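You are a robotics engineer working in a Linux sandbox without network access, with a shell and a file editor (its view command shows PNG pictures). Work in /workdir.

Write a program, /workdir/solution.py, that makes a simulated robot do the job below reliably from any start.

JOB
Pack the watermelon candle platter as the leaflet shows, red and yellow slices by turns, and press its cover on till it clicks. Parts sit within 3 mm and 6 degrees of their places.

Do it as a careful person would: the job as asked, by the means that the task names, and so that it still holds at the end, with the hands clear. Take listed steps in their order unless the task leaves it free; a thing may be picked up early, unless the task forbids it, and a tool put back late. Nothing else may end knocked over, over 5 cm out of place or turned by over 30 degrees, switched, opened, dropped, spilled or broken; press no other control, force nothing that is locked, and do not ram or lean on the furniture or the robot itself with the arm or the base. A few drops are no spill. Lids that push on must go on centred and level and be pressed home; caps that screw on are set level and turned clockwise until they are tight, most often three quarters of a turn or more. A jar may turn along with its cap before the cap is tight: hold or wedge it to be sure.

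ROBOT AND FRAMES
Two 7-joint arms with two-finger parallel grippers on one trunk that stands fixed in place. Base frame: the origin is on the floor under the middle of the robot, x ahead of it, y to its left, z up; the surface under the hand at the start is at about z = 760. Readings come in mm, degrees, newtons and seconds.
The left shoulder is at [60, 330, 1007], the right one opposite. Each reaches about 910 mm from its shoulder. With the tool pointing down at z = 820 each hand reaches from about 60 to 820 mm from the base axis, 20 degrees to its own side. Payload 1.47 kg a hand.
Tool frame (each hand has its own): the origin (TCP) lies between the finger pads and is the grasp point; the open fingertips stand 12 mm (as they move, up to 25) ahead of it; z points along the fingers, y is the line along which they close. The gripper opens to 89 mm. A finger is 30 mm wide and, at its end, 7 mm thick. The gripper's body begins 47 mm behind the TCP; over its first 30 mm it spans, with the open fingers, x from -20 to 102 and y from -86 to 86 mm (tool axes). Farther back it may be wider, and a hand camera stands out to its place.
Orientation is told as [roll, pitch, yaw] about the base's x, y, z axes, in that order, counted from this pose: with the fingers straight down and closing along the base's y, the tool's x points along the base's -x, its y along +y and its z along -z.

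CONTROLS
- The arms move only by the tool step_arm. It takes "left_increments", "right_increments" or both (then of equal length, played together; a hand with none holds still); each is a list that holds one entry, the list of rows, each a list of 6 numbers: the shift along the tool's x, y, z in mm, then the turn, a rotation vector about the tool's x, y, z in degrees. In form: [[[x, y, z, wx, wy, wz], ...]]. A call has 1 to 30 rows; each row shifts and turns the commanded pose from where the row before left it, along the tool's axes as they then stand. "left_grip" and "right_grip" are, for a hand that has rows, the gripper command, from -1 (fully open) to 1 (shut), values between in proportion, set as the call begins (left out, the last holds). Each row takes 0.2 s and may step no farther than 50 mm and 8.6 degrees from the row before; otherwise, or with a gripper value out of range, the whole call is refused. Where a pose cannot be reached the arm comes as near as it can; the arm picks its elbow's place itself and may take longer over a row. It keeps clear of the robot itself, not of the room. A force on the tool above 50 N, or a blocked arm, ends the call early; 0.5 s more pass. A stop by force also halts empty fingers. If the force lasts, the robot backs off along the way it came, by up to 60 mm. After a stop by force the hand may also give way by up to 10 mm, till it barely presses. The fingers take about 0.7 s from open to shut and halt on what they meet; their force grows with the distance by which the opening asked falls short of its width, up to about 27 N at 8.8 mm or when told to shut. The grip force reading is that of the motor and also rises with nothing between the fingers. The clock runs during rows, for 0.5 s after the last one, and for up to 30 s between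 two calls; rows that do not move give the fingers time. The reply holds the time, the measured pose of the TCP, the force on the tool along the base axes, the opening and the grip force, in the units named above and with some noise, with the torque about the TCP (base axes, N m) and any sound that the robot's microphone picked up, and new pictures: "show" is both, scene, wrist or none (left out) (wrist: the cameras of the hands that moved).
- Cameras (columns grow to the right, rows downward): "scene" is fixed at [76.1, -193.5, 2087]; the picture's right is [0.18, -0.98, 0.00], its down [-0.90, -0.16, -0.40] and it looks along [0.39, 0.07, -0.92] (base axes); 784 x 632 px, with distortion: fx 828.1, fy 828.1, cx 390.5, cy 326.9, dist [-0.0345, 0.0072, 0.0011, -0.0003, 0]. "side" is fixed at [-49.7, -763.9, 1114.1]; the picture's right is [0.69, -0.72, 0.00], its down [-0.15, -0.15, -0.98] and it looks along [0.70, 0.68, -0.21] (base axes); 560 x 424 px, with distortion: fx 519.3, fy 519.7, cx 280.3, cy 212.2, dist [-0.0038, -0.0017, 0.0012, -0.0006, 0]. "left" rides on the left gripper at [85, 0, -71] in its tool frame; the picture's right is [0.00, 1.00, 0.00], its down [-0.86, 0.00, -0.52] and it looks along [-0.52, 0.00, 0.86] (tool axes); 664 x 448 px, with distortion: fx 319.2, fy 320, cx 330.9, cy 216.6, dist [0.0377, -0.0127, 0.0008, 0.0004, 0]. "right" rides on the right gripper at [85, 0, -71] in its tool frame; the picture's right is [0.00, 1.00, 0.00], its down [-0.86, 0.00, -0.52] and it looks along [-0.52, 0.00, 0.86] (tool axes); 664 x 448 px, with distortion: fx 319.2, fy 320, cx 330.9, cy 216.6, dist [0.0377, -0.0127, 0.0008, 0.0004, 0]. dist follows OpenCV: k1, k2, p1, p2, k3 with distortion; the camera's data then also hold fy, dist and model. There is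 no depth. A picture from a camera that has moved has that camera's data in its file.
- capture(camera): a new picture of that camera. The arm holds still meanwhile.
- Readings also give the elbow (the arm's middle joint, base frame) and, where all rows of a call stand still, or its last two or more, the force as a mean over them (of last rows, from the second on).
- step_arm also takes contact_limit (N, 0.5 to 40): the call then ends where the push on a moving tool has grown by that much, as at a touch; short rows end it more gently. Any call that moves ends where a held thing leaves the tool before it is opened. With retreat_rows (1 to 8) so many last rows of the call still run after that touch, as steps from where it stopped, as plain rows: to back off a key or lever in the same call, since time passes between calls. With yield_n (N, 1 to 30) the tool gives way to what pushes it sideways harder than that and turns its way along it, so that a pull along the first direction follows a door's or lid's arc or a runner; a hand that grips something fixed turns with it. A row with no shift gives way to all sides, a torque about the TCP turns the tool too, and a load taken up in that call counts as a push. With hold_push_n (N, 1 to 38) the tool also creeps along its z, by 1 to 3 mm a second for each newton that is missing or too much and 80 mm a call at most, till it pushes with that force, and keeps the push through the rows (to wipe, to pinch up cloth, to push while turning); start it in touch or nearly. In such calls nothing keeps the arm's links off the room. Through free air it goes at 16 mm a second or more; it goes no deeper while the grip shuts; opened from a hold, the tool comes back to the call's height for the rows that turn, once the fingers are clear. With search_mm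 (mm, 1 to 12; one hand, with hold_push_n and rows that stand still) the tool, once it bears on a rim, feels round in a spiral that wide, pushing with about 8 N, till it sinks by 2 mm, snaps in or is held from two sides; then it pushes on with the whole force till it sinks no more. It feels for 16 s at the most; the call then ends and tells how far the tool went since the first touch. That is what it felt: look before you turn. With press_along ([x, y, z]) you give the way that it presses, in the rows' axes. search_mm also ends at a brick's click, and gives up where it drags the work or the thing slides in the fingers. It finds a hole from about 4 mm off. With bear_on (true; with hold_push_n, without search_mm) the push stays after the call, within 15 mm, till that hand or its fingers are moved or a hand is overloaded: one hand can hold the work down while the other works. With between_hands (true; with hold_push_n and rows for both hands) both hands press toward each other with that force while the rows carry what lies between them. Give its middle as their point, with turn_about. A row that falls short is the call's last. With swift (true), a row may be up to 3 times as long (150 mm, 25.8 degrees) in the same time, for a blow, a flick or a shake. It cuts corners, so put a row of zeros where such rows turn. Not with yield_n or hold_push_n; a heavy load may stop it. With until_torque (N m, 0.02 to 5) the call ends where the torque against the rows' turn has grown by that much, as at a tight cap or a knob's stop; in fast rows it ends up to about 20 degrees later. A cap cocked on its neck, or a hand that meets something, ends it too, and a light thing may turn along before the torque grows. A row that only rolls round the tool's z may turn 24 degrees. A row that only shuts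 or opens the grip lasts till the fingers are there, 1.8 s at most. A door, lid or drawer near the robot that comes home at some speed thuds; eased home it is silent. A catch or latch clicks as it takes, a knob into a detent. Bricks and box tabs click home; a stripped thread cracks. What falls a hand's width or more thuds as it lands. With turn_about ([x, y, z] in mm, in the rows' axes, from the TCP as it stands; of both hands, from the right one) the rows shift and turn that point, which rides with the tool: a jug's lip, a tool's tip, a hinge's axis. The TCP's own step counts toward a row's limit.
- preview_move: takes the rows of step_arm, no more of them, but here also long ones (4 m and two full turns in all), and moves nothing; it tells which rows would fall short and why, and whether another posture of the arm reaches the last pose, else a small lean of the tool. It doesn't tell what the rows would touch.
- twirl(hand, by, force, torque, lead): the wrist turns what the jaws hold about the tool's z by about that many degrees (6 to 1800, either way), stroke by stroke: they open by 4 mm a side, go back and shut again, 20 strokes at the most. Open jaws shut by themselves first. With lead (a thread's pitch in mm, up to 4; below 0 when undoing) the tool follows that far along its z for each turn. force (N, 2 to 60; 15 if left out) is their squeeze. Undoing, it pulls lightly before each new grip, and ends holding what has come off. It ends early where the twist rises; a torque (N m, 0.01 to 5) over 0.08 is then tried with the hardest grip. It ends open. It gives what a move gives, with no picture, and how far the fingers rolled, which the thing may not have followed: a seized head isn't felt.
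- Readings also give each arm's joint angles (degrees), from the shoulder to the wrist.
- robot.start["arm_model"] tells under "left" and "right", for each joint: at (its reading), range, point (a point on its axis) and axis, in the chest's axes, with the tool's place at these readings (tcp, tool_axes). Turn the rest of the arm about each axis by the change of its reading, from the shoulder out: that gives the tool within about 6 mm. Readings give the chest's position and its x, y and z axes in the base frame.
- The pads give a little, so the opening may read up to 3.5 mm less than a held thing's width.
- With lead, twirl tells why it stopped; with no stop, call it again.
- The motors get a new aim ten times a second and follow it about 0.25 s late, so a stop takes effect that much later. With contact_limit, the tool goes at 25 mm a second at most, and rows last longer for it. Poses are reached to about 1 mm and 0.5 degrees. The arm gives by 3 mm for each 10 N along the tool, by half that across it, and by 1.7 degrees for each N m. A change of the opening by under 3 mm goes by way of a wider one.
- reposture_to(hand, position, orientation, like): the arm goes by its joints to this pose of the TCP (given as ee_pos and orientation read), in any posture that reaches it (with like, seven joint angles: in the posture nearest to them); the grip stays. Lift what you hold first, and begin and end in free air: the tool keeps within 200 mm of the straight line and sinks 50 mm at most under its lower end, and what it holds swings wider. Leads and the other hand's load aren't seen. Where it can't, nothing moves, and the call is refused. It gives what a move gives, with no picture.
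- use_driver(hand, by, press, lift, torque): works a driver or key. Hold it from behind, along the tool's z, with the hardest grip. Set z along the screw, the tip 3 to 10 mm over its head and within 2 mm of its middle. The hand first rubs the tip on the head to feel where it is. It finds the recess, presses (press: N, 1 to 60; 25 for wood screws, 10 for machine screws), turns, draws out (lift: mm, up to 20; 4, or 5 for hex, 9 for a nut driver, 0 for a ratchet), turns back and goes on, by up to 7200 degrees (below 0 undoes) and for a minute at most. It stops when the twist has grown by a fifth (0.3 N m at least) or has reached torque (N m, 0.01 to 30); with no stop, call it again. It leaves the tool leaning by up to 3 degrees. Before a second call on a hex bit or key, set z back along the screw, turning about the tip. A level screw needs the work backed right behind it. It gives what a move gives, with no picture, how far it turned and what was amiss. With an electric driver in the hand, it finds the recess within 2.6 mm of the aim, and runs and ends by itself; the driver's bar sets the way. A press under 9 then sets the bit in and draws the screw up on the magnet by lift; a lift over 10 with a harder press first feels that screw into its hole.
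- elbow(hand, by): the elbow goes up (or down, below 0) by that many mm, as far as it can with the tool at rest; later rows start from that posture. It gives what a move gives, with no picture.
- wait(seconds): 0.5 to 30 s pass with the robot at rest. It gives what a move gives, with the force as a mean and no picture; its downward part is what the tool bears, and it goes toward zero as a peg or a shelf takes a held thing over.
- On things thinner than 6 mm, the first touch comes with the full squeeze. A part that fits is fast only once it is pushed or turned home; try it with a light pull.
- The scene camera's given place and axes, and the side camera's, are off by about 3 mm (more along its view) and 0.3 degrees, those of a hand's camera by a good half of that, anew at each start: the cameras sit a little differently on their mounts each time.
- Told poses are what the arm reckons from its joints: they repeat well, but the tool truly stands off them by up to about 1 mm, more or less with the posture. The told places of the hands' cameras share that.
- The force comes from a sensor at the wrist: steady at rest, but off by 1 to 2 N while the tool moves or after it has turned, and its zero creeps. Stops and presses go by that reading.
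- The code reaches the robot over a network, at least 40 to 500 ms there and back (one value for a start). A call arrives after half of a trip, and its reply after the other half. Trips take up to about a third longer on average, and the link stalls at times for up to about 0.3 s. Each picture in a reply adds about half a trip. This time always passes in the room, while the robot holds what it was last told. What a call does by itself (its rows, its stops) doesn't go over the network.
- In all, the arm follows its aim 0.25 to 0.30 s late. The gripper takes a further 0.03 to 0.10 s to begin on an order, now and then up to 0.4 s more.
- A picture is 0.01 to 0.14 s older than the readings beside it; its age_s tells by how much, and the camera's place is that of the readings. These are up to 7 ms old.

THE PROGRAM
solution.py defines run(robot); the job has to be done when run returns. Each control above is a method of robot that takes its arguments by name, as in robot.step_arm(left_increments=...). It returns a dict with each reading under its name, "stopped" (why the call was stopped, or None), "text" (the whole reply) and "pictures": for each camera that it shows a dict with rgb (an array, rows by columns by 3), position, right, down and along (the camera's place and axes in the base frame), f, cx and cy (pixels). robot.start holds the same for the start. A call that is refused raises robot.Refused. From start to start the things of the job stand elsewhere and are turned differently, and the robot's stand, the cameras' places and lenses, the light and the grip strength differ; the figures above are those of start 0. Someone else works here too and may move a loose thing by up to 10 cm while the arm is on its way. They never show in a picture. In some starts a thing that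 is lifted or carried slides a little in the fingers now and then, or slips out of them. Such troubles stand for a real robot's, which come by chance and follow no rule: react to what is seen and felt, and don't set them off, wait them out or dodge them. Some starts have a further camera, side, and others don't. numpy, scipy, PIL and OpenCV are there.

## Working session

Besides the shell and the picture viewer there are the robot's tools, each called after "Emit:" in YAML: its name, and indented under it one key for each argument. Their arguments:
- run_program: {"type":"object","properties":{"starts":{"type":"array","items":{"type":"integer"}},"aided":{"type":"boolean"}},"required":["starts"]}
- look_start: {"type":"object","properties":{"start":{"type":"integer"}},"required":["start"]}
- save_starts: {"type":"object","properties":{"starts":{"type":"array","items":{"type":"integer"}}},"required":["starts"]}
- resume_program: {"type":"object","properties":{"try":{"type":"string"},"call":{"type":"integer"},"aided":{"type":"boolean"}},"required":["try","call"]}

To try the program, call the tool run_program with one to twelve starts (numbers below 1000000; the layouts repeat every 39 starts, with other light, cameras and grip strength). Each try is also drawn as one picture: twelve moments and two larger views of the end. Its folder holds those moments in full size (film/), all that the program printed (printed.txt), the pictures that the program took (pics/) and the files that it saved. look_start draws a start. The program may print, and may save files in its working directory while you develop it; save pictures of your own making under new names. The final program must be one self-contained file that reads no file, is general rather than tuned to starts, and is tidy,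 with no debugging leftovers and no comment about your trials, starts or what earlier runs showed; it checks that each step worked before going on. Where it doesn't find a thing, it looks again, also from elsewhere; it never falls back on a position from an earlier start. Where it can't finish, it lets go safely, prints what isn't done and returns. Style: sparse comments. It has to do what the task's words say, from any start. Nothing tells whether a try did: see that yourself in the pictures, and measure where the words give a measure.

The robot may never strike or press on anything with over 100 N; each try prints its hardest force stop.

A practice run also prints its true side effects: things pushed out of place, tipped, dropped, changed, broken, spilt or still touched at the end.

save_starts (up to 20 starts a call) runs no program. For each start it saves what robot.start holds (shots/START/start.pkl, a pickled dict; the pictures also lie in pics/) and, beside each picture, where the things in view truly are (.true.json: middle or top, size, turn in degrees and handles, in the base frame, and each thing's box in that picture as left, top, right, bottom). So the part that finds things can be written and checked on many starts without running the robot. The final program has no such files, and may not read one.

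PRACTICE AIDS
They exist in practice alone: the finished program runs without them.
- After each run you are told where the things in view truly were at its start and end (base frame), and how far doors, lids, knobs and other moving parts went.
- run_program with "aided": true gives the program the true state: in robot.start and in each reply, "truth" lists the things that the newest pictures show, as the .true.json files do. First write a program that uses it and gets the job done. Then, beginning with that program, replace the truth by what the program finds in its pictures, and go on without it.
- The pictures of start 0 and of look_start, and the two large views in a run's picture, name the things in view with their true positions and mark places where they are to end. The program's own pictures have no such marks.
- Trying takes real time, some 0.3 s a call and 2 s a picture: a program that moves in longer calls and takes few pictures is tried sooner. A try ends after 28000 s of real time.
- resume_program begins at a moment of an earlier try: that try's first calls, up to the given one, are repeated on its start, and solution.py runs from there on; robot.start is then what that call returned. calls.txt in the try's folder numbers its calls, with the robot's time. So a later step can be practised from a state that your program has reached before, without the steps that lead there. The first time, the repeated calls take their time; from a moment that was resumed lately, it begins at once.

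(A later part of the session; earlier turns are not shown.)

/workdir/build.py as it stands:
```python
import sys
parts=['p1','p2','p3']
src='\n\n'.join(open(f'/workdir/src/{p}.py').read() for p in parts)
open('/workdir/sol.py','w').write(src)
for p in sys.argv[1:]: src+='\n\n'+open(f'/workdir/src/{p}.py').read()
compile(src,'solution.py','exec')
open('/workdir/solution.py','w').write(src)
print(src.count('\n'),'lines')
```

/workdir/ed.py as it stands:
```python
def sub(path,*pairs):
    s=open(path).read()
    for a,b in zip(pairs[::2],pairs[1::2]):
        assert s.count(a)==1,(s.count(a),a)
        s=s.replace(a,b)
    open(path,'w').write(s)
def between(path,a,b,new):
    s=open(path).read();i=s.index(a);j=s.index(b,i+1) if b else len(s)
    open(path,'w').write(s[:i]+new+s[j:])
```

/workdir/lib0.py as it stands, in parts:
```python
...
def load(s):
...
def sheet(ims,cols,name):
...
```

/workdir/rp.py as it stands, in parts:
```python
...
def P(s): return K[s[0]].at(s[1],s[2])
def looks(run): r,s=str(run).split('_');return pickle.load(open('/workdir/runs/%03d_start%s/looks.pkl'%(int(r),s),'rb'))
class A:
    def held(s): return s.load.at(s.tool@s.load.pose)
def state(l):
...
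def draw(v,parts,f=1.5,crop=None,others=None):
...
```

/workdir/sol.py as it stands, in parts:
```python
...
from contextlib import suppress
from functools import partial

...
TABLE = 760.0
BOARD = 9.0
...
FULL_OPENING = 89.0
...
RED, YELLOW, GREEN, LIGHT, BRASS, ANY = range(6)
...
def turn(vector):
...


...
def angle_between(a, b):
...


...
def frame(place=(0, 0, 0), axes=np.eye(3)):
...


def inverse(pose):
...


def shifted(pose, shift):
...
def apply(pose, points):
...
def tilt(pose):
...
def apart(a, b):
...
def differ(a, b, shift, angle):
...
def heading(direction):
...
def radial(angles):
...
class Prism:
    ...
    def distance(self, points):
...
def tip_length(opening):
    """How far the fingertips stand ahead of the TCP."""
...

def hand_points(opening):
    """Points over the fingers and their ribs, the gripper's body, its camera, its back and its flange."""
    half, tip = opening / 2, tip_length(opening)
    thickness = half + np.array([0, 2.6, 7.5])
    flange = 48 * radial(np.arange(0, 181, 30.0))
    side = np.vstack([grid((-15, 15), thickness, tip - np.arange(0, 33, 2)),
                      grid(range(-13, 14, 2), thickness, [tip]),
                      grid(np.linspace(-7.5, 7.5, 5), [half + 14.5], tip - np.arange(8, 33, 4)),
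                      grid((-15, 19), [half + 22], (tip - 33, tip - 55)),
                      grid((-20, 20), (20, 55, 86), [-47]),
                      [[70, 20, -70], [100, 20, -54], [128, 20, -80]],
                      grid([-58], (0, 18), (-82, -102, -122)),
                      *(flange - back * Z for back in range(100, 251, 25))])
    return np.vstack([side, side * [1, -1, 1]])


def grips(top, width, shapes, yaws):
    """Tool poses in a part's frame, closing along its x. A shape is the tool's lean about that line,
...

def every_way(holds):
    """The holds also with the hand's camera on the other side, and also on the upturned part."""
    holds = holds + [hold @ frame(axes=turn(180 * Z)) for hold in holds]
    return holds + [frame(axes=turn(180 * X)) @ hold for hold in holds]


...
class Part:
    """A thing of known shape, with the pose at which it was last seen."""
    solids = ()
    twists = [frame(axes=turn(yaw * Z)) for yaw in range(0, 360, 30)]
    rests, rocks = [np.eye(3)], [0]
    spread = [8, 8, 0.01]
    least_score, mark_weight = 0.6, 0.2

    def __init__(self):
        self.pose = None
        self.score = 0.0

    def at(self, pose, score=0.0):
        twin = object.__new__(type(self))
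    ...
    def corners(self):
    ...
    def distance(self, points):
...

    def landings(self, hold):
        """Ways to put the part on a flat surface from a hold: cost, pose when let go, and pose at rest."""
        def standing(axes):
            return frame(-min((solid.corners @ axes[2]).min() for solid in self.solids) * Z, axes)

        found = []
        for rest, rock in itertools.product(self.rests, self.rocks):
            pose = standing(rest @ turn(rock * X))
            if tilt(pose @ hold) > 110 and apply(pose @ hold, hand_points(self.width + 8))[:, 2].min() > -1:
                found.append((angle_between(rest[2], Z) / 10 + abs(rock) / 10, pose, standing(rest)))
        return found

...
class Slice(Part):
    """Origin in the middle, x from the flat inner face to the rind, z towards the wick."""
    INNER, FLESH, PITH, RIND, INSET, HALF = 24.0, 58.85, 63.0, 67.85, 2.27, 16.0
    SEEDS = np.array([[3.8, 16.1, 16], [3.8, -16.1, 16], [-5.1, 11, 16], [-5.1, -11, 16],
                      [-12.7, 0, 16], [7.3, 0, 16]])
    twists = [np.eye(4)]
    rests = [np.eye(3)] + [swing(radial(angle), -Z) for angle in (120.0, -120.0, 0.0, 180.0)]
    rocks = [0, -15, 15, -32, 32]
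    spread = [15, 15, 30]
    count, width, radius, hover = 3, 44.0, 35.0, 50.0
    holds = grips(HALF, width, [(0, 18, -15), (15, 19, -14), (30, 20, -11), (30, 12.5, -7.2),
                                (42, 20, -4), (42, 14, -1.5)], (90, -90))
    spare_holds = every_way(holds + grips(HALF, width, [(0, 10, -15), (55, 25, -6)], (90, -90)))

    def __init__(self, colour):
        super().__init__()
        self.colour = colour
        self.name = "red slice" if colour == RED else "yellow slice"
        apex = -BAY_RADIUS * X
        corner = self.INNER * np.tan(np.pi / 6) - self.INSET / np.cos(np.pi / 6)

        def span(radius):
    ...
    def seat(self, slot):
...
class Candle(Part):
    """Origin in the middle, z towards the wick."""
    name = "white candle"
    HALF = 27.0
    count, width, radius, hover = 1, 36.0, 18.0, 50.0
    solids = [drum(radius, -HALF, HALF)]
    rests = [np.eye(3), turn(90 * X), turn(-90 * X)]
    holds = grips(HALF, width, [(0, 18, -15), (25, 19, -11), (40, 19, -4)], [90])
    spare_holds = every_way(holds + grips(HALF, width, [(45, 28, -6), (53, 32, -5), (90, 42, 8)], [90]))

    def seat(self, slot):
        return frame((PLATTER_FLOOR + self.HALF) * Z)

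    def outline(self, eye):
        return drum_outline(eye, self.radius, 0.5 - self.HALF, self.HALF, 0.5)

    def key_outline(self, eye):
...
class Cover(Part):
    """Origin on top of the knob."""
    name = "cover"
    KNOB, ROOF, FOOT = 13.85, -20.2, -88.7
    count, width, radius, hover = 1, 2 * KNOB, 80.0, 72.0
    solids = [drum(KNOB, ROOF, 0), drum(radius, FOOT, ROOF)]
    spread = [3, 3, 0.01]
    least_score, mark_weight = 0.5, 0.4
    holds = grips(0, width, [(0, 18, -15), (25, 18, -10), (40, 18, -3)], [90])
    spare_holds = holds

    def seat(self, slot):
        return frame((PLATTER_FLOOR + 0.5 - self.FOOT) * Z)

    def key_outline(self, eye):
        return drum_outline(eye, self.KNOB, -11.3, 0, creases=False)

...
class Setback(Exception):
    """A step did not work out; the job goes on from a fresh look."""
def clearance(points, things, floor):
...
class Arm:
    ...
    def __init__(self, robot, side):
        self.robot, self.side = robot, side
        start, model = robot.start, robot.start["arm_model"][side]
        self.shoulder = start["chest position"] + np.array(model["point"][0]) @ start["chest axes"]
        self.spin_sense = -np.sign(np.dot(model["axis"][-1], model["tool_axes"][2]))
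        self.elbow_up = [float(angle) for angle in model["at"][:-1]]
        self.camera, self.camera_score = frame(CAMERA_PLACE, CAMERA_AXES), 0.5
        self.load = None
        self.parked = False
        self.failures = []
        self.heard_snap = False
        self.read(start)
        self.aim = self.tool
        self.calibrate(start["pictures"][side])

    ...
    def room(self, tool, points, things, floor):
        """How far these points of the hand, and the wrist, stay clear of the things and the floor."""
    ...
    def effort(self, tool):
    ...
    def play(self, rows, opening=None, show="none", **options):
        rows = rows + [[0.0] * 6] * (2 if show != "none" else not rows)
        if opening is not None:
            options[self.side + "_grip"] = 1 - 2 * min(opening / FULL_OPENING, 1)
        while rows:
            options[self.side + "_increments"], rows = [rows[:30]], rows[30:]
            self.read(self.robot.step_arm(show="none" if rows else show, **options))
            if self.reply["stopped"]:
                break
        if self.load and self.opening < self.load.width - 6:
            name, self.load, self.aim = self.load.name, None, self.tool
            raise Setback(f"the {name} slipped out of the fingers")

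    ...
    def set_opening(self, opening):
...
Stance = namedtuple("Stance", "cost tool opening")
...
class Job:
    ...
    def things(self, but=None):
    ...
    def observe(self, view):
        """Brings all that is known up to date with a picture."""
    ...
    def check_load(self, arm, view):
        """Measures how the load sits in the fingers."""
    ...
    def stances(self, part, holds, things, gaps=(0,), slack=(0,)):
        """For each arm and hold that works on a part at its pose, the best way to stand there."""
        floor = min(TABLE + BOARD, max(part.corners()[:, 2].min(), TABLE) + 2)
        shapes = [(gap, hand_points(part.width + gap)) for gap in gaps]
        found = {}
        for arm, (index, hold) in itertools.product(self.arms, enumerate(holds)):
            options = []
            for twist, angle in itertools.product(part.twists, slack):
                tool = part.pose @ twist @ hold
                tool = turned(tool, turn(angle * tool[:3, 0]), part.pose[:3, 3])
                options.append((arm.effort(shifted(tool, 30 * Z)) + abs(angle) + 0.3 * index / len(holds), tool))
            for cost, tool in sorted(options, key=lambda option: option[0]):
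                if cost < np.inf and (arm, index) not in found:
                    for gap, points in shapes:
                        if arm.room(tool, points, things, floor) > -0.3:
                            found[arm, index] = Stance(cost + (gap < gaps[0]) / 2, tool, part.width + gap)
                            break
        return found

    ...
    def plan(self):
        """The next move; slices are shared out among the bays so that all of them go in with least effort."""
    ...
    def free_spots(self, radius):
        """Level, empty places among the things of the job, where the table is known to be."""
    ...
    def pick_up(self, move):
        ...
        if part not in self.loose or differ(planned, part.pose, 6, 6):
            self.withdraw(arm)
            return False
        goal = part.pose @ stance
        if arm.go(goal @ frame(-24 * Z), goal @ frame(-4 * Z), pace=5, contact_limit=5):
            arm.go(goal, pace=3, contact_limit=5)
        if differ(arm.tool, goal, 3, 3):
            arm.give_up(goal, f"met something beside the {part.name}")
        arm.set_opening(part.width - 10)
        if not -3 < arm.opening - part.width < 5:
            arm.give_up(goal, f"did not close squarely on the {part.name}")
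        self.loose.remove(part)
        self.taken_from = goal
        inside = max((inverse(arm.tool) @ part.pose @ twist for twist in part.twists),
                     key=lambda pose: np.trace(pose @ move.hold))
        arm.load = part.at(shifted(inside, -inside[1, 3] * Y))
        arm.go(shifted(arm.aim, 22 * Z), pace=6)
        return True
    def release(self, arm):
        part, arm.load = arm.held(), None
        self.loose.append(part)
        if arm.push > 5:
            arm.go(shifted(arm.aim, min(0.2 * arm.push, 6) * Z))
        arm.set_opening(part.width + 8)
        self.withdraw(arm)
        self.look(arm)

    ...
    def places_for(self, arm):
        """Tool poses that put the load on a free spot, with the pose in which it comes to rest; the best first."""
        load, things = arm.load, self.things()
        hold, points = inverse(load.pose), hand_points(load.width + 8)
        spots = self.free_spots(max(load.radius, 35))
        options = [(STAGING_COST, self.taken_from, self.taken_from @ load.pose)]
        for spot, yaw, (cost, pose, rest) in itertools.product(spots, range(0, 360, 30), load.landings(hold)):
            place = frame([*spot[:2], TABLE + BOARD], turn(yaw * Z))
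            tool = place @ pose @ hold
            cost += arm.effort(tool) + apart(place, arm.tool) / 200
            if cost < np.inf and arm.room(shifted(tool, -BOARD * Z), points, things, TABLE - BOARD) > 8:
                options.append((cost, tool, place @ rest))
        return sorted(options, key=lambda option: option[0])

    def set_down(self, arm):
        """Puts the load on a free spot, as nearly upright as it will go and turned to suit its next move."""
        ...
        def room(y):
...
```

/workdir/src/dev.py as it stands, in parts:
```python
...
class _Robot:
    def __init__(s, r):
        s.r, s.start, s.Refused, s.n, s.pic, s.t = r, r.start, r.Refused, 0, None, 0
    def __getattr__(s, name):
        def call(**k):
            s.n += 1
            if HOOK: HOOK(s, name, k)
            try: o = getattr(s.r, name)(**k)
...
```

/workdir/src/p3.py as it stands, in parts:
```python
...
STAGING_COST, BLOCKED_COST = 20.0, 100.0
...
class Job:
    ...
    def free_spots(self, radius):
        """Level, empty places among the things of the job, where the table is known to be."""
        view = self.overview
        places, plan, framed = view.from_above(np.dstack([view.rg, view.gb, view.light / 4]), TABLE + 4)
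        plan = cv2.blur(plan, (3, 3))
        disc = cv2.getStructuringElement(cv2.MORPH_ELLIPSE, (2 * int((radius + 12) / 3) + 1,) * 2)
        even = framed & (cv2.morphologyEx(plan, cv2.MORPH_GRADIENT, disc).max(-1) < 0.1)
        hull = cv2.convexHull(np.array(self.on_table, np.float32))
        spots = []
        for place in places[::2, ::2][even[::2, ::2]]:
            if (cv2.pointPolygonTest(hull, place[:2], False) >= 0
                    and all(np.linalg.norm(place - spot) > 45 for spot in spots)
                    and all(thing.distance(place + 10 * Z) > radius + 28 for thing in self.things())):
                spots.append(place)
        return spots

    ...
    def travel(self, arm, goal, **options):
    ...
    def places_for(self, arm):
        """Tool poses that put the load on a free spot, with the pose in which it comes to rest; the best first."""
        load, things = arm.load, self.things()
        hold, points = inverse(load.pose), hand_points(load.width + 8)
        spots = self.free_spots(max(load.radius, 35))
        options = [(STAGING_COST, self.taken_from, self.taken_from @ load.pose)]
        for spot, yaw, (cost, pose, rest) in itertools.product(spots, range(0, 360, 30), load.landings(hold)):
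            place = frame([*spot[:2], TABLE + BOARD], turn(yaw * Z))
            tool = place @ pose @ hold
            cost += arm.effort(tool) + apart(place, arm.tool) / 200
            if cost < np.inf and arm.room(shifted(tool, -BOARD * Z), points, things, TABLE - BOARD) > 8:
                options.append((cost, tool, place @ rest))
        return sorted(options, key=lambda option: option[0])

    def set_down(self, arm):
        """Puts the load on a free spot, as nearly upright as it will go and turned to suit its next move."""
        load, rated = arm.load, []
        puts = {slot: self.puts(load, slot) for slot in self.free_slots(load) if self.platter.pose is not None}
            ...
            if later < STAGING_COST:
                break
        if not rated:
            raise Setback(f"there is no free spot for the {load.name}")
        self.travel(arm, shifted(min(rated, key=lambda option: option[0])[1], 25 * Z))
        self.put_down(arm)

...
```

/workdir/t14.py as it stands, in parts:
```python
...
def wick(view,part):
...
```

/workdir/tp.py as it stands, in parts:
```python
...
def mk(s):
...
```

View /workdir/v/a.png

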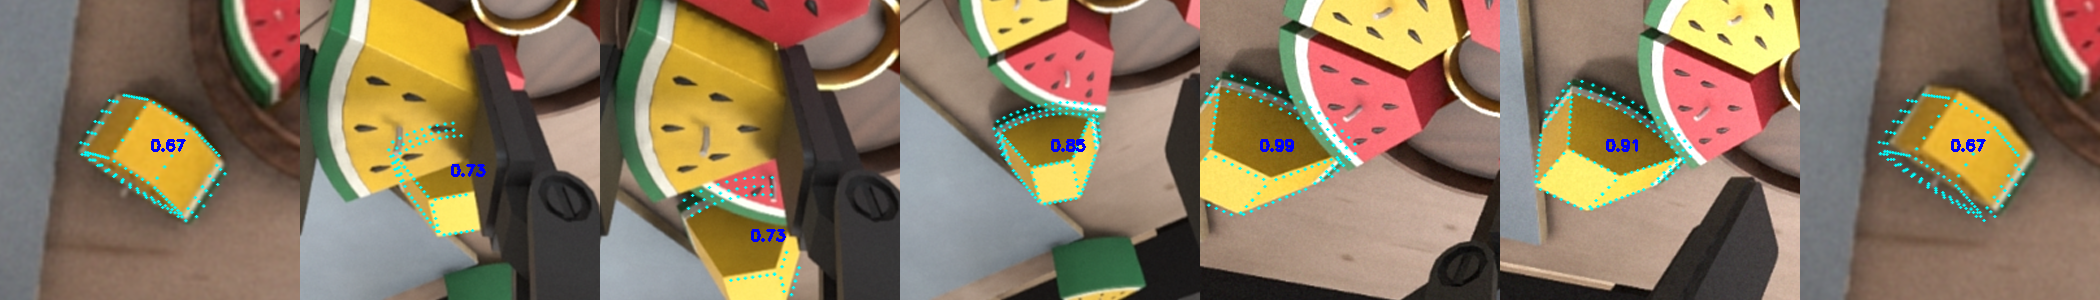

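```bash
cd /workdir && export OMP_NUM_THREADS=1 OPENBLAS_NUM_THREADS=1 && cat > e1.py <<'E'
from ed import *
sub('src/p1.py',
'from functools import partial','from functools import lru_cache, partial',
'def hand_points(opening):','@lru_cache\ndef hand_points(opening):',
'''def every_way(holds):''','''def flat_grips(wick, width):
    """Tool poses that close along a part's z, from one side of it, with the fingertips just short of the wick."""
    return [frame(wick + (tip_length(width) + 5) * out, np.transpose([np.cross(out, Z), Z, -out]))
            for out in radial(np.arange(0, 181, 15.0))]


def every_way(holds):''',
'''    def landings(self, hold):''','''    def width(self, hold):
        return float(np.ptp(self.solids[0].corners @ hold[:3, 1]).round(1))

    def landings(self, hold):''',
'''        found = []
        for rest, rock in itertools.product(self.rests, self.rocks):
            pose = standing(rest @ turn(rock * X))
            if tilt(pose @ hold) > 110 and apply(pose @ hold, hand_points(self.width + 8))[:, 2].min() > -1:
                found.append((angle_between(rest[2], Z) / 10 + abs(rock) / 10, pose, standing(rest)))
''','''        found, hand = [], hand_points(self.width(hold) + 8)
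        for (rest, cost), rock in itertools.product(zip(self.rests, self.rest_costs), self.rocks):
            pose = standing(rest @ turn(rock * hold[:3, 1]))
            if tilt(pose @ hold) > 110 and apply(pose @ hold, hand)[:, 2].min() > -1:
                found.append((cost + abs(rock) / 10, pose, standing(rest)))
''',
'    rests, rocks = [np.eye(3)], [0]\n','    rests, rest_costs, rocks = [np.eye(3)], [0], [0]\n',
'''    rocks = [0, -15, 15, -32, 32]
''','''    rest_costs = [0, 9, 9, 17, 20]
    rocks = [0, -15, 15, -32, 32]
''',
'''    count, width, radius, hover = 3, 44.0, 35.0, 50.0
    holds = grips(HALF, width, [(0, 18, -15), (15, 19, -14), (30, 20, -11), (30, 12.5, -7.2),
                                (42, 20, -4), (42, 14, -1.5)], (90, -90))
    spare_holds = every_way(holds + grips(HALF, width, [(0, 10, -15), (55, 25, -6)], (90, -90)))
''','''    count, radius, hover = 3, 35.0, 50.0
    holds = grips(HALF, RIND - INNER, [(0, 18, -15), (15, 19, -14), (30, 20, -11), (30, 12.5, -7.2),
                                       (42, 20, -4), (42, 14, -1.5)], (90, -90))
    spare_holds = every_way(holds + grips(HALF, RIND - INNER, [(0, 10, -15), (55, 25, -6)], (90, -90))
                            + flat_grips(-2 * X, 2 * HALF))
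''',
'    count, width, radius, hover = 1, 36.0, 18.0, 50.0','    count, radius, hover = 1, 18.0, 50.0',
'''    rests = [np.eye(3), turn(90 * X), turn(-90 * X)]
    holds = grips(HALF, width, [(0, 18, -15), (25, 19, -11), (40, 19, -4)], [90])
    spare_holds = every_way(holds + grips(HALF, width, [''','''    rests, rest_costs = [np.eye(3), turn(90 * X), turn(-90 * X)], [0, 9, 9]
    holds = grips(HALF, 2 * radius, [(0, 18, -15), (25, 19, -11), (40, 19, -4)], [90])
    spare_holds = every_way(holds + grips(HALF, 2 * radius, [''',
'    count, width, radius, hover = 1, 2 * KNOB, 80.0, 72.0','    count, radius, hover = 1, 80.0, 72.0',
'    holds = grips(0, width, [','    holds = grips(0, 2 * KNOB, [')
sub('src/p2.py',
'''        self.load = None
''','''        self.load = None
        self.asked_opening = FULL_OPENING
''',
'''            options[self.side + "_grip"] = 1''','''            self.asked_opening = opening
            options[self.side + "_grip"] = 1''',
'self.opening < self.load.width - 6','self.opening < self.asked_opening + 4')
sub('src/p3.py',
'''        shapes = [(gap, hand_points(part.width + gap)) for gap in gaps]
''','',
'''                    for gap, points in shapes:
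                        if arm.room(tool, points, things, floor) > -0.3:
                            found[arm, index] = Stance(cost + (gap < gaps[0]) / 2, tool, part.width + gap)
''','''                    for gap in gaps:
                        opening = part.width(hold) + gap
                        if arm.room(tool, hand_points(opening), things, floor) > -0.3:
                            found[arm, index] = Stance(cost + (gap < gaps[0]) / 2, tool, opening)
''',
'''        arm.set_opening(part.width - 10)
        if not -3 < arm.opening - part.width < 5:''','''        arm.set_opening(part.width(move.hold) - 10)
        if not -3 < arm.opening - part.width(move.hold) < 5:''',
'arm.set_opening(part.width + 8)','arm.set_opening(arm.opening + 8)',
'hand_points(load.width + 8)','hand_points(arm.opening + 8)')
E
python3 e1.py && python3 build.py dev && grep -n 'width' sol.py | cut -c1-130 | head -30; cat t15.py
```

```text
1590 lines
164:def grips(top, width, shapes, yaws):
171:        poses.append(frame(aside * level[:, 0] + (top - depth) * Z - axes @ [-15, 0, tip_length(width)], axes))
175:def flat_grips(wick, width):
177:    return [frame(wick + (tip_length(width) + 5) * out, np.transpose([np.cross(out, Z), Z, -out]))
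257:    def width(self, hold):
265:        found, hand = [], hand_points(self.width(hold) + 8)
882:        self.opening = reply[self.side + "_width"]
1239:                        opening = part.width(hold) + gap
1345:        arm.set_opening(part.width(move.hold) - 10)
1346:        if not -3 < arm.opening - part.width(move.hold) < 5:
from rp import *
from tp import mk
for r,s,i in (('11_55',16,32),('11_37',37,33)):
    Ls=looks(r);j=mk(s);k,a,v=state(Ls[i]);j.platter,j.loose=k.platter,k.loose
    j.overview=state(Ls[0])[2];j.on_table=[p[1][:2,3] for p in Ls[1]['loose']]+[j.platter.pose[:2,3]]
    j.observe(v)
    for n in range(4):
        t0=time.time();m=j.plan();a=m.arm
        print(ps(m.part),m.part.pose[:3,2],a.side,'lean',round(angle_between(m.hold[:3,2],-Z)),'cam',m.pick.tool[2,0].round(1),m.slot,'%.1f'%m.cost,np.array(a.posture(m.pick.tool)))
        if m.slot:break
        a.tool=a.aim=j.taken_from=m.pick.tool;a.load=m.part.at(inverse(m.hold));j.loose.remove(m.part)
        j.travel=lambda a,g:setattr(a,'tool',shifted(g,-34*Z));j.put_down=lambda a:None
        j.set_down(a);j.loose.append(a.held());a.load=None
        print('   put',a.tool[:3,3],np.array(a.posture(a.tool)),'%.1fs'%(time.time()-t0))
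j=mk(30);k,a,v=state(looks('10_69')[16]);j.platter,j.loose=k.platter,k.loose
try:m=j.plan();print(ps(m.part),m.arm.side,angle_between(m.hold[:3,2],-Z),m.cost,m.arm.posture(m.pick.tool))
except Setback as e:print(e)
```

```bash
cd /workdir && export OMP_NUM_THREADS=1 OPENBLAS_NUM_THREADS=1 && cat > mc.py <<'E'
# offline: dropped slices in random rests; plays the planner until a direct move exists
from rp import *
from tp import mk
import glob
def play(j,verbose=False):
    o=''
    for n in range(6):
        t0=time.time()
        try:m=j.plan()
        except Setback as e: return o+' FAIL'
        a=m.arm
        o+=' %s%s%s%d'%(m.part.name[0],a.side[0].upper(),'xyz'[abs(m.hold[:3,1]).argmax()],angle_between(m.pick.tool[:3,2],-Z))
        if m.slot is not None: return o+' ok'
        a.tool=a.aim=j.taken_from=m.pick.tool;a.load=m.part.at(inverse(m.hold));j.loose.remove(m.part);a.opening=m.part.width(m.hold)
        j.travel=lambda a,g:setattr(a,'tool',shifted(g,-25*Z));j.put_down=lambda a:None
        opts=j.places_for(a);j.places_for=lambda a:opts
        j.set_down(a);del j.places_for
        rest=next(r for c,t,r in opts if not differ(t,a.tool,.1,.1))
        if differ(rest,m.part.pose,1,1): rest=shifted(rest,-9*Z)
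        j.loose.append(a.load.at(rest));a.load=None
        o+='>%d[%d %.0fs]'%(angle_between(a.tool[:3,2],-Z),heading(-rest[2]) if tilt(rest)>45 else -1,time.time()-t0)
    return o+' LOOP'
def case(seed):
    rng=np.random.default_rng(seed)
    d=rng.choice(sorted(glob.glob('runs/01[34]_*')));s=int(d.split('start')[1])
    j=mk(s%39);j.overview=state(looks('%s_%d'%(d[5:8],s))[0])[2];j.on_table=[t.pose[:2,3] for t in j.things()]
    sl=[p for p in j.loose if isinstance(p,Slice)];sl.sort(key=lambda p:p.colour)
    n=rng.choice([2,5])
    for p,k in zip(sl[:n],[0,2,4,1,3]): j.loose.remove(p);j.platter.packed[k]=p.at(p.seat(k))
    p=sl[n];j.loose.remove(p);kind=seed%6
    R=(Slice.rests+[turn(180*X)])[kind]
    while True:
        f=rng.uniform();xy=f*p.pose[:2,3]+(1-f)*j.platter.pose[:2,3]+rng.normal(0,40,2)
        q=p.at(frame([*xy,TABLE-(p.solids[0].corners@R[2]).min()],turn(rng.uniform(0,360)*Z)@R))
        if all(t.distance(np.vstack([q.corners(),q.pose[:3,3]])).min()>0 and q.distance(t.corners()).min()>0 for t in j.things()):break
    j.loose.append(q)
    return j,'%d %s L%d %s d%d'%(seed,'up side side rind tip down'.split()[kind],s%39,xy.round(),apart(q.pose,j.platter.pose))
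if __name__=='__main__':
    for seed in eval(sys.argv[1]):
        j,o=case(seed);print(o,play(j),flush=True)
E
(timeout 500 python3 mc.py 'range(0,24)' > v/1.txt 2>&1 &  timeout 500 python3 mc.py 'range(24,48)' > v/2.txt 2>&1; wait); cat v/1.txt v/2.txt | sort -k2,2 -s
```

```text
5 down L38 [729. 342.] d281  yLx0>62[-119 5s] yLz0>0[-119 4s] yLz0>0[-119 4s] yLz0>0[-119 4s] yLz0>0[-119 4s] yLz0>0[-119 4s] LOOP
11 down L20 [575. 156.] d221  rLx0>62[-119 2s] rLz0>0[-119 5s] rLz0>0[-119 5s] rLz0>0[-119 6s] rLz0>0[-119 5s] rLz0>0[-119 5s] LOOP
17 down L4 [830. 293.] d399  yLx54>35[-119 4s] yLz0>0[-119 5s] yLz0>0[-119 5s] yLz0>0[-119 5s] yLz0>0[-119 5s] yLz0>0[-119 5s] LOOP
29 down L27 [610. 170.] d131  rLx0>62[119 2s] rRz0>0[119 6s] rRz0>0[119 6s] rRz0>0[119 6s] rRz0>0[119 6s] rRz0>0[119 6s] LOOP
35 down L19 [561.  59.] d161  rLx0>0[-90 0s] rLx0>0[-90 0s] rLx0>0[-90 0s] rLx0>0[-90 0s] rLx0>0[-90 0s] rLx0>0[-90 0s] LOOP
41 down L37 [694. 165.] d266  yLx0>62[119 3s] yLz0>0[119 6s] yLz0>0[119 6s] yLz0>0[119 6s] yLz0>0[119 5s] yLz0>0[119 6s] LOOP
3 rind L16 [453.  85.] d126  rRz45>59[119 6s] rLz0>0[119 6s] rLz0>0[119 6s] rLz0>0[119 6s] rLz0>0[119 6s] rLz0>0[119 6s] LOOP
9 rind L31 [518.  80.] d126  yRz45>59[119 5s] yLz0>0[119 6s] yLz0>0[119 6s] yLz0>0[119 6s] yLz0>0[119 6s] yLz0>0[119 6s] LOOP
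15 rind L27 [654. 248.] d206  yLz45>59[119 5s] yLz0>0[119 6s] yLz0>0[119 6s] yLz0>0[119 5s] yLz0>0[119 5s] yLz0>0[119 6s] LOOP
27 rind L15 [590. 244.] d279  yRz45>42[-119 4s] yLz0>0[-119 5s] yLz0>0[-119 5s] yLz0>0[-119 5s] yLz0>0[-119 5s] yLz0>0[-119 5s] LOOP
33 rind L22 [526.  93.] d192  rLz45>59[119 5s] rRz0>0[119 5s] rRz0>0[119 6s] rRz0>0[119 6s] rRz0>0[119 5s] rRz0>0[119 6s] LOOP
39 rind L30 [737.  80.] d155  yLz45>59[119 5s] yLz0>0[119 5s] yLz0>0[119 5s] yLz0>0[119 5s] yLz0>0[119 5s] yLz0>0[119 5s] LOOP
1 side L33 [658. 188.] d292  yLz0>0[119 7s] yLz0>0[119 7s] yLz0>0[119 7s] yLz0>0[119 7s] yLz0>0[119 7s] yLz0>0[119 7s] LOOP
2 side L17 [597. 149.] d187  rLz0>0[-119 6s] rLz0>0[-119 6s] rLz0>0[-119 6s] rLz0>0[-119 6s] rLz0>0[-119 6s] rLz0>0[-119 6s] LOOP
7 side L27 [707. 275.] d241  yLz0>0[119 6s] yLz0>0[119 6s] yLz0>0[119 6s] yLz0>0[119 6s] yLz0>0[119 6s] yLz0>0[119 6s] LOOP
8 side L4 [613. 135.] d230  rLz0>0[-119 6s] rLz0>0[-119 6s] rLz0>0[-119 6s] rLz0>0[-119 6s] rLz0>0[-119 6s] rLz0>0[-119 6s] LOOP
13 side L22 [650. 174.] d295  yLz0>0[119 5s] yLz0>0[119 5s] yLz0>0[119 5s] yLz0>0[119 5s] yLz0>0[119 5s] yLz0>0[119 5s] LOOP
14 side L20 [627. 144.] d218  yLz0>0[-119 5s] yLz0>0[-119 5s] yLz0>0[-119 5s] yLz0>0[-119 5s] yLz0>0[-119 5s] yLz0>0[-119 5s] LOOP
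25 side L34 [513. 297.] d230  rLz0>0[119 5s] rLz0>0[119 6s] rLz0>0[119 6s] rLz0>0[119 5s] rLz0>0[119 5s] rLz0>0[119 6s] LOOP
26 side L17 [683.  79.] d115  rLz0>0[-119 6s] rLz0>0[-119 6s] rLz0>0[-119 6s] rLz0>0[-119 6s] rLz0>0[-119 6s] rLz0>0[-119 6s] LOOP
31 side L35 [637.  85.] d154  yLz0>0[119 5s] yLz0>0[119 5s] yLz0>0[119 5s] yLz0>0[119 5s] yLz0>0[119 5s] yLz0>0[119 5s] LOOP
32 side L22 [505.  42.] d144  rLz0>0[-119 5s] rLz0>0[-119 5s] rLz0>0[-119 5s] rLz0>0[-119 5s] rLz0>0[-119 5s] rLz0>0[-119 5s] LOOP
37 side L20 [586. 189.] d254  yLz0>0[119 5s] yLz0>0[119 5s] yLz0>0[119 5s] yLz0>0[119 5s] yLz0>0[119 5s] yLz0>0[119 5s] LOOP
38 side L25 [625. 110.] d128  rLz0>0[-119 5s] rLz0>0[-119 5s] rLz0>0[-119 5s] rLz0>0[-119 5s] rLz0>0[-119 5s] rLz0>0[-119 5s] LOOP
43 side L34 [607. 201.] d152  yLz0>0[119 6s] yLz0>0[119 6s] yLz0>0[119 5s] yLz0>0[119 6s] yLz0>0[119 6s] yLz0>0[119 6s] LOOP
4 tip L4 [791. 124.] d229  yLz29>30[119 6s] yLz0>0[119 5s] yLz0>0[119 5s] yLz0>0[119 5s] yLz0>0[119 5s] yLz0>0[119 5s] LOOP
10 tip L6 [719. 120.] d251  yLz0>60[-119 6s] yLz0>0[-119 6s] yLz0>0[-119 5s] yLz0>0[-119 5s] yLz0>0[-119 5s] yLz0>0[-119 6s] LOOP
16 tip L34 [610. 241.] d189  yLz0>60[-119 5s] yLz0>0[-119 5s] yLz0>0[-119 5s] yLz0>0[-119 5s] yLz0>0[-119 5s] yLz0>0[-119 5s] LOOP
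28 tip L37 [698. 159.] d262  yLz0>60[119 5s] yLz0>0[119 6s] yLz0>0[119 5s] yLz0>0[119 6s] yLz0>0[119 5s] yLz0>0[119 5s] LOOP
34 tip L18 [643. 190.] d203  rLz0>45[-119 5s] rLz0>0[-119 5s] rLz0>0[-119 5s] rLz0>0[-119 5s] rLz0>0[-119 5s] rLz0>0[-119 5s] LOOP
40 tip L35 [547. 177.] d223  yLz0>60[-119 5s] yRz0>0[-119 5s] yRz0>0[-119 5s] yRz0>0[-119 5s] yRz0>0[-119 5s] yRz0>0[-119 5s] LOOP
0 up L17 [740. 341.] d383  yLx0 ok
6 up L31 [487.  66.] d127  yRx0 ok
12 up L36 [578. 125.] d167  rLx0 ok
18 up L22 [492.  37.] d143  rLx0 ok
24 up L29 [575.  94.] d115  rRx0 ok
30 up L19 [475.  13.] d110  rRx29 ok
36 up L29 [625. 124.] d112  rLx0>0[-1 1s] rRx0 ok
42 up L19 [576. 102.] d207  yRx0 ok
```

```bash
cd /workdir && export OMP_NUM_THREADS=1 OPENBLAS_NUM_THREADS=1 && grep -h '^PLAN [ry]' runs/0*/log.txt | awk '{for(i=1;i<=NF;i++) if($i ~ /^t[0-9]/ && substr($i,2)+0>40) print}' | head; cat > t22.py <<'E'
from rp import *
s=Slice(RED)
def show(shapes):
  for sh in shapes:
    for k,h in enumerate(every_way(grips(16,43.85,[sh],(90,)))[:2]):
        o=[]
        for R in s.rests[1:3]:
            pose=frame(-(s.solids[0].corners@R[2]).min()*Z,R);t=pose@h;P=apply(t,hand_points(51.0))
            o.append((P[:,2].min().round(1),round(angle_between(t[:3,2],-Z)),hand_points(51.0)[P[:,2].argmin()].round()))
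        print(sh,k,max(o,key=lambda x:x[0]),[(round(c,1),round(angle_between((p@h)[:3,2],-Z))) for c,p,r in s.landings(h) if c<5])
if __name__=='__main__': show([(30,12.5,-7.2),(42,20,-4),(42,14,-1.5),(55,25,-6)])
E
python3 t22.py
```

```text
(30, 12.5, -7.2) 0 (np.float64(-45.3), 64, array([128.,  20., -80.])) [(0.0, 30), (1.5, 15), (1.5, 45), (3.2, 2), (3.2, 62)]
(30, 12.5, -7.2) 1 (np.float64(-11.6), 64, array([-20., -86., -47.])) [(0.0, 30), (1.5, 45), (1.5, 15), (3.2, 2)]
(42, 20, -4) 0 (np.float64(-17.7), 55, array([128.,  20., -80.])) [(0.0, 42), (1.5, 27), (1.5, 57), (3.2, 10)]
(42, 20, -4) 1 (np.float64(-11.0), 55, array([-15., -33.,  23.])) [(0.0, 42), (1.5, 27), (3.2, 10)]
(42, 14, -1.5) 0 (np.float64(-19.8), 55, array([128.,  20., -80.])) [(0.0, 42), (1.5, 27), (1.5, 57), (3.2, 10)]
(42, 14, -1.5) 1 (np.float64(-13.2), 55, array([-15., -33.,  23.])) [(0.0, 42), (1.5, 27), (3.2, 10)]
(55, 25, -6) 0 (np.float64(-4.7), 45, array([15., 33., 23.])) [(0.0, 55), (1.5, 40), (1.5, 70), (3.2, 23)]
(55, 25, -6) 1 (np.float64(-4.7), 45, array([-15., -33.,  23.])) [(1.5, 40), (3.2, 23)]
```

```bash
cd /workdir && export OMP_NUM_THREADS=1 OPENBLAS_NUM_THREADS=1 && cat > e1.py <<'E'
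from ed import *
sub('src/p1.py',
'''    spare_holds = every_way(holds + grips(HALF, RIND - INNER, [(0, 10, -15), (55, 25, -6)], (90, -90))
                            + flat_grips(-2 * X, 2 * HALF))
''','''    spare_holds = every_way(holds + flat_grips(-2 * X, 2 * HALF) + grips(
        HALF, RIND - INNER, [(0, 10, -15), (55, 25, -6), (60, 28, -13), (75, 32, -5.8)], (90, -90)))
''',
'cost + abs(rock) / 10, pose','cost + (rock / 15) ** 2, pose')
sub('src/p3.py',
'''        if not rated:
            raise Setback(f"there is no free spot for the {load.name}")
        self.travel(arm, shifted(min(rated, key=lambda option: option[0])[1], 25 * Z))
''','''        _, tool = min(rated, key=lambda option: option[0])
        if tool is self.taken_from:
            arm.failures.append(tool)
        self.travel(arm, shifted(tool, 25 * Z))
''')
E
python3 e1.py && python3 build.py dev && python3 -c "
from t22 import *
show([(60,28,-13),(75,32,-5.8)])"
(timeout 550 python3 mc.py '[s for s in range(0,30) if s%6]' > v/1.txt 2>&1 &  timeout 550 python3 mc.py '[s for s in range(30,60) if s%6]' > v/2.txt 2>&1; wait); cat v/1.txt v/2.txt | sort -k2,2 -s | cut -c1-150
```

```text
1591 lines
(60, 28, -13) 0 (np.float64(3.3), 41, array([15., 33., 23.])) [(0.0, 60), (1.0, 45), (4.6, 28)]
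(60, 28, -13) 1 (np.float64(3.3), 41, array([-15., -33.,  23.])) [(1.0, 45), (4.6, 28)]
(75, 32, -5.8) 0 (np.float64(3.4), 33, array([15., 33., 23.])) [(1.0, 60), (4.6, 43)]
(75, 32, -5.8) 1 (np.float64(3.4), 33, array([-15., -33.,  23.])) [(4.6, 43)]
5 down L38 [729. 342.] d281  yLx60>41[119 4s] yLx41>59[-1 1s] yLx0 ok
11 down L20 [575. 156.] d221  rLx60>41[119 6s] rLx41>59[-1 1s] rLx0 ok
17 down L4 [830. 293.] d399  yLx59>41[-119 5s] yLx41>59[-1 0s] yLx29 ok
23 down L15 [638. 242.] d287  yLx0>62[119 0s] yLz0>0[119 6s] yRx41>45[-1 0s] yRx0 ok
29 down L27 [610. 170.] d131  rLx59>41[-119 6s] rLx41>59[-1 0s] rLx0 ok
35 down L19 [561.  59.] d161  rRx59>41[-119 2s] rRz0>0[-119 7s] rRz0>0[-119 6s] rRz0>0[-119 7s] rRz0>0[-119 6s] rRz0>0[-119 7s] LOOP
41 down L37 [694. 165.] d266  yLx59>41[-119 6s] yLx41>59[-1 0s] yLx0 ok
47 down L19 [499. 100.] d193  yLx60>41[119 7s] yLx41>59[-1 0s] yLx0 ok
53 down L6 [679. -18.] d114  rRx60>41[119 7s] rRx41>59[-1 1s] rRx0 ok
59 down L6 [819. 113.] d272  yLx30>40[119 6s] yLx41>59[-1 1s] yRx0 ok
3 rind L16 [453.  85.] d126  rRz45>59[119 6s] rRx41>45[-1 1s] rLx0 ok
9 rind L31 [518.  80.] d126  yRz45>59[119 6s] yLx41>59[-1 1s] yLx0 ok
15 rind L27 [654. 248.] d206  yLz45>59[119 7s] yRx41>59[-1 1s] yLx0 ok
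21 rind L27 [622. 291.] d249  yLz45>59[119 6s] yLx41>59[-1 0s] yLx0 ok
27 rind L15 [590. 244.] d279  yRz45>42[-119 4s] yLx41>59[-1 0s] yRx0 ok
33 rind L22 [526.  93.] d192  rLz45>59[119 6s] rLx33>60[-1 0s] rLx0 ok
39 rind L30 [737.  80.] d155  yLz45>59[119 6s] yLx41>59[-1 1s] yRx0 ok
45 rind L27 [692. 234.] d198  yLz45>59[119 6s] yRx41>59[-1 1s] yLx0 ok
51 rind L29 [675. 161.] d144  yLz45>59[119 6s] yLx41>59[-1 1s] yLx29 ok
57 rind L18 [696. 161.] d196  yLz29>57[-119 6s] yLx41>59[-1 0s] yLx0 ok
1 side L33 [658. 188.] d292  yLx41>59[-1 1s] yLx0 ok
2 side L17 [597. 149.] d187  rRx41>45[-1 1s] rLx0 ok
7 side L27 [707. 275.] d241  yLx41>59[-1 0s] yLx0 ok
8 side L4 [613. 135.] d230  rLz0>0[-119 7s] rLx41>59[-1 1s] rRx0 ok
13 side L22 [650. 174.] d295  yRx41>59[-1 0s] yLx0 ok
14 side L20 [627. 144.] d218  yLz0>0[-119 6s] yLx41>59[-1 0s] yLx0 ok
19 side L36 [565.  68.] d111  rLz0>0[119 7s] rRx41>45[-1 1s] rLx0 ok
20 side L22 [567.   6.] d109  rRz0>0[-119 6s] rRx41>45[-1 1s] rRx0 ok
25 side L34 [513. 297.] d230  rLz0>0[119 6s] rLx41>59[-1 0s] rLx0 ok
26 side L17 [683.  79.] d115  rLx41>59[-1 1s] rRx0 ok
31 side L35 [637.  85.] d154  yLx41>59[-1 0s] yRx0 ok
32 side L22 [505.  42.] d144  rLx41>45[-1 1s] rRx0 ok
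37 side L20 [586. 189.] d254  yLx41>59[-1 0s] yLx0 ok
38 side L25 [625. 110.] d128  rLx41>59[-1 1s] rRx0 ok
43 side L34 [607. 201.] d152  yLx33>60[-1 0s] yLx0 ok
44 side L38 [639. 197.] d139  rLx41>59[-1 1s] rLx0 ok
49 side L18 [585. 159.] d168  rRx41>45[-1 0s] rLx0 ok
50 side L6 [770.  60.] d204  yRz29>29[-119 6s] yLx41>59[-1 1s] yRx0 ok
55 side L30 [735. 287.] d360  yLz0>0[119 6s] yLx41>59[-1 1s] yLx29 ok
56 side L28 [645.  31.] d173  yLz0>0[-119 7s] yLx41>59[-1 1s] yRx0 ok
4 tip L4 [791. 124.] d229  yLz29>30[119 6s] yLx41>59[-1 0s] yLx29 ok
10 tip L6 [719. 120.] d251  yLz0>45[119 7s] yLx41>59[-1 1s] yRx0 ok
16 tip L34 [610. 241.] d189  yLz0>45[119 6s] yLx41>59[-1 1s] yLx0 ok
22 tip L6 [675.  34.] d166  rLz0>60[119 7s] rLx41>59[-1 1s] rRx0 ok
28 tip L37 [698. 159.] d262  yLz0>60[119 6s] yLx41>59[-1 0s] yLx0 ok
34 tip L18 [643. 190.] d203  rLz0>45[-119 6s] rLx41>45[-1 0s] rLx0 ok
40 tip L35 [547. 177.] d223  yLz0>45[119 6s] yRx41>45[-1 0s] yRx0 ok
46 tip L34 [597. 319.] d259  yLz0>45[119 6s] yLx41>45[-1 1s] yLx0 ok
52 tip L30 [729. 123.] d196  yLz14>45[119 7s] yLx41>59[-1 1s] yLx29 ok
58 tip L34 [416. 213.] d188  rLz0>45[119 6s] rLx41>59[-1 0s] rLx0 ok
```

```bash
cd /workdir && export OMP_NUM_THREADS=1 OPENBLAS_NUM_THREADS=1 && python3 - <<'E'
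from mc import *
j,o=case(35);print(o);print([ps(p) for p in j.things()]);q=j.loose.pop();print(j.free_spots(35))
import collections
print(collections.Counter(len((lambda j:(j.loose.pop(),j.free_spots(35))[1])(case(s)[0])) for s in range(40)))
E
```

```text
35 down L19 [561.  59.] d161
['pla [506. -93. 760.] y0.0 t0.0 s0.00', 'red [552.6 -93.  790. ] y0.0 t0.0 s0.00', 'red [482.7 -52.6 790. ] y120.0 t0.0 s0.00', 'whi [ 394. -248.  796.] y60.0 t0.0 s0.00', 'yel [436.  73. 785.] y-54.0 t0.0 s0.00', 'yel [515. 325. 776.] y175.0 t0.0 s0.00', 'yel [598. 266. 785.] y48.0 t0.0 s0.00', 'cov [ 553.  -334.   857.3] y0.0 t0.0 s0.00', 'red [560.7  58.8 776. ] y34.8 t180.0 s0.00']
[array([572.,  42., 764.])]
Counter({7: 12, 6: 10, 8: 4, 1: 4, 11: 2, 5: 2, 9: 2, 15: 1, 10: 1, 4: 1, 3: 1})
```

```bash
cd /workdir && export OMP_NUM_THREADS=1 OPENBLAS_NUM_THREADS=1 && cat > e1.py <<'E'
from ed import *
sub('src/p3.py',
'''        spots = []
        for place in places[::2, ::2][even[::2, ::2]]:
            if (cv2.pointPolygonTest(hull, place[:2], False) >= 0
                    and all(np.linalg.norm(place - spot) > 45 for spot in spots)
                    and all(thing.distance(place + 10 * Z) > radius + 28 for thing in self.things())):
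                spots.append(place)
''','''        places = [place for place in places[::2, ::2][even[::2, ::2]]
                  if cv2.pointPolygonTest(hull, place[:2], True) > -15]
        things, spots = self.things(), []
        rooms = [clearance(place[None] + 10 * Z, things, 0) for place in places]
        for room, place in sorted(zip(rooms, places), key=lambda pair: -pair[0]):
            if room > radius + 28 and all(np.linalg.norm(place - spot) > 45 for spot in spots):
                spots.append(place)
''',
'''        options = [(STAGING_COST, self.taken_from, self.taken_from @ load.pose)]
        for spot, yaw, (cost, pose, rest) in itertools.product(spots, range(0, 360, 30), load.landings(hold)):
            place = frame([*spot[:2], TABLE + BOARD], turn(yaw * Z))
            tool = place @ pose @ hold
            cost += arm.effort(tool) + apart(place, arm.tool) / 200
            if cost < np.inf and arm.room(shifted(tool, -BOARD * Z), points, things, TABLE - BOARD) > 8:
                options.append((cost, tool, place @ rest))
''','''        options = [(STAGING_COST, self.taken_from, self.taken_from @ load.pose)]
        for spot, yaw in itertools.product(spots, range(0, 360, 30)):
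            place, ways = frame([*spot[:2], TABLE + BOARD], turn(yaw * Z)), []
            for cost, pose, rest in landings:
                tool = place @ pose @ hold
                cost += arm.effort(tool) + apart(place, arm.tool) / 200
                if cost < np.inf and arm.room(shifted(tool, -BOARD * Z), points, things, TABLE - BOARD) > 8:
                    ways.append((cost, tool, place @ rest))
            options += sorted(ways, key=lambda way: way[0])[:1]
''',
'''        spots = self.free_spots(max(load.radius, 35))
''','''        spots, landings = self.free_spots(max(load.radius, 35)), load.landings(hold)
''')
import pickle,numpy as np
d=pickle.load(open('shots/0/start.pkl','rb'))
def plain(o): return {k:plain(v) for k,v in o.items()} if isinstance(o,dict) else np.asarray(o).tolist()
sub('src/dev.py','''        s.r, s.start, s.Refused, s.n, s.pic, s.t = r, r.start, r.Refused, 0, None, 0
''','''        s.r, s.start, s.Refused, s.n, s.pic, s.t = r, r.start, r.Refused, 0, None, 0
        if r.start['time'] > 1:
            s.start = dict(r.start, arm_model=%r)
            s.start['pictures'] = {c: r.capture(camera=c)['pictures'][c] for c in ('left', 'right')}
'''%plain(d['arm_model']))
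E
python3 e1.py && python3 build.py dev
(timeout 550 python3 mc.py '[35,23]+[s for s in range(60,84) if s%6]' > v/1.txt 2>&1 &  timeout 550 python3 mc.py '[s for s in range(84,110) if s%6]' > v/2.txt 2>&1; wait); cat v/1.txt v/2.txt | grep -c ok$; cat v/1.txt v/2.txt | awk 'NF>14 || !/ok$/' | cut -c1-170
```

```text
1597 lines
42
35 down L19 [561.  59.] d161  rRx59>41[-119 2s] rRz0>0[-119 4s] rRz0>0[-119 4s] rRz0>0[-119 3s] rRz0>0[-119 3s] rRz0>0[-119 4s] LOOP
```

Emit:
resume_program:
  try: "018_start907"
  call: 104
  aided: true

```text
start 907: the program ran to its end; ended at 400 s after 98 calls; force stops 0; side effects: none; picture: runs/019_start907/film.png
truly, at the start (base frame, mm): round gift platter middle [530.0, -140.0, 772.0], turned -70.0 degrees; round white candle middle [367.0, -402.0, 796.0], turned 151.0 degrees; red slice candle middle [400.0, 214.0, 782.0], turned 83.0 degrees; yellow slice candle middle [321.0, 18.0, 779.0], turned -43.0 degrees; red slice candle middle [597.0, 51.0, 785.0], turned -78.0 degrees; yellow slice candle middle [486.0, 147.0, 785.0], turned 93.0 degrees; red slice candle middle [481.0, 53.0, 785.0], turned -81.0 degrees; yellow slice candle middle [571.0, 142.0, 785.0], turned 85.0 degrees; clear platter cover middle [535.0, -378.0, 813.0], turned -86.0 degrees; slice candle board middle [484.0, 100.0, 764.0], turned -93.0 degrees; platter cover board middle [495.0, -381.0, 764.0], turned -86.0 degrees; craft stick middle [670.0, 335.0, 761.0], turned -92.0 degrees; craft stick middle [683.0, 324.0, 761.0], turned -92.0 degrees; craft stick middle [712.0, 319.0, 761.0], turned -88.0 degrees; craft stick middle [697.0, 341.0, 761.0], turned -90.0 degrees; craft stick middle [737.0, 347.0, 761.0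], turned -81.0 degrees
truly, at the end (base frame, mm): round gift platter middle [530.0, -140.0, 772.0], turned -70.0 degrees; round white candle middle [529.0, -141.0, 801.0], turned 171.0 degrees; red slice candle middle [515.0, -97.0, 790.0], turned 110.0 degrees; yellow slice candle middle [546.0, -183.0, 790.0], turned -70.0 degrees; red slice candle middle [501.0, -176.0, 790.0], turned -130.0 degrees; yellow slice candle middle [485.0, -132.0, 790.0], turned 169.0 degrees; red slice candle middle [576.0, -148.0, 790.0], turned -11.0 degrees; yellow slice candle middle [560.0, -105.0, 790.0], turned 49.0 degrees; clear platter cover middle [530.0, -140.0, 819.0], turned -66.0 degrees; kitchen scale middle [450.0, 680.0, 769.0], turned -90.0 degrees; platter cover board middle [495.0, -381.0, 764.0], turned -86.0 degrees; wax pellet tub middle [645.0, 690.0, 815.0], turned -70.0 degrees
truly, parts that move: kitchen scale tare button slides from 0 (shut) to 2 (open) mm: -0 at the start, -0 to -0 on the way, -0 at the end
The platter is packed and its cover has clicked on.
```

```bash
cd /workdir && export OMP_NUM_THREADS=1 OPENBLAS_NUM_THREADS=1 && ./sm 19; cat > t23.py <<'E'
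from rp import *
Ls=looks(sys.argv[1]);ims=[]
for i in eval(sys.argv[2]):
    j,a,v=state(Ls[i])
    if Ls[i]['cam']=='scene':continue
    try:
        if a.load:j.check_load(a,v)
    except Setback as e:print(i,e)
    j.observe(v)
    h=[a.load.at(a.held().pose,a.load.score)] if a.load else []
    ims.append(draw(v,j.loose+h,.6));cv2.putText(ims[-1],str(i),(5,20),0,.7,(255,255,0),2)
sheet(ims,4,'v/a.png')
E
python3 t23.py 19_907 'range(1,17)'
```

```text
== 019_start907 END calls 96 looks 27 cpu 30 real 439
 S rR0>4 yL90>N(t91) t yR60>N(t89) S yR75>N(t90) t yR0>3 t wR0>w cR0>c <snap> t
```

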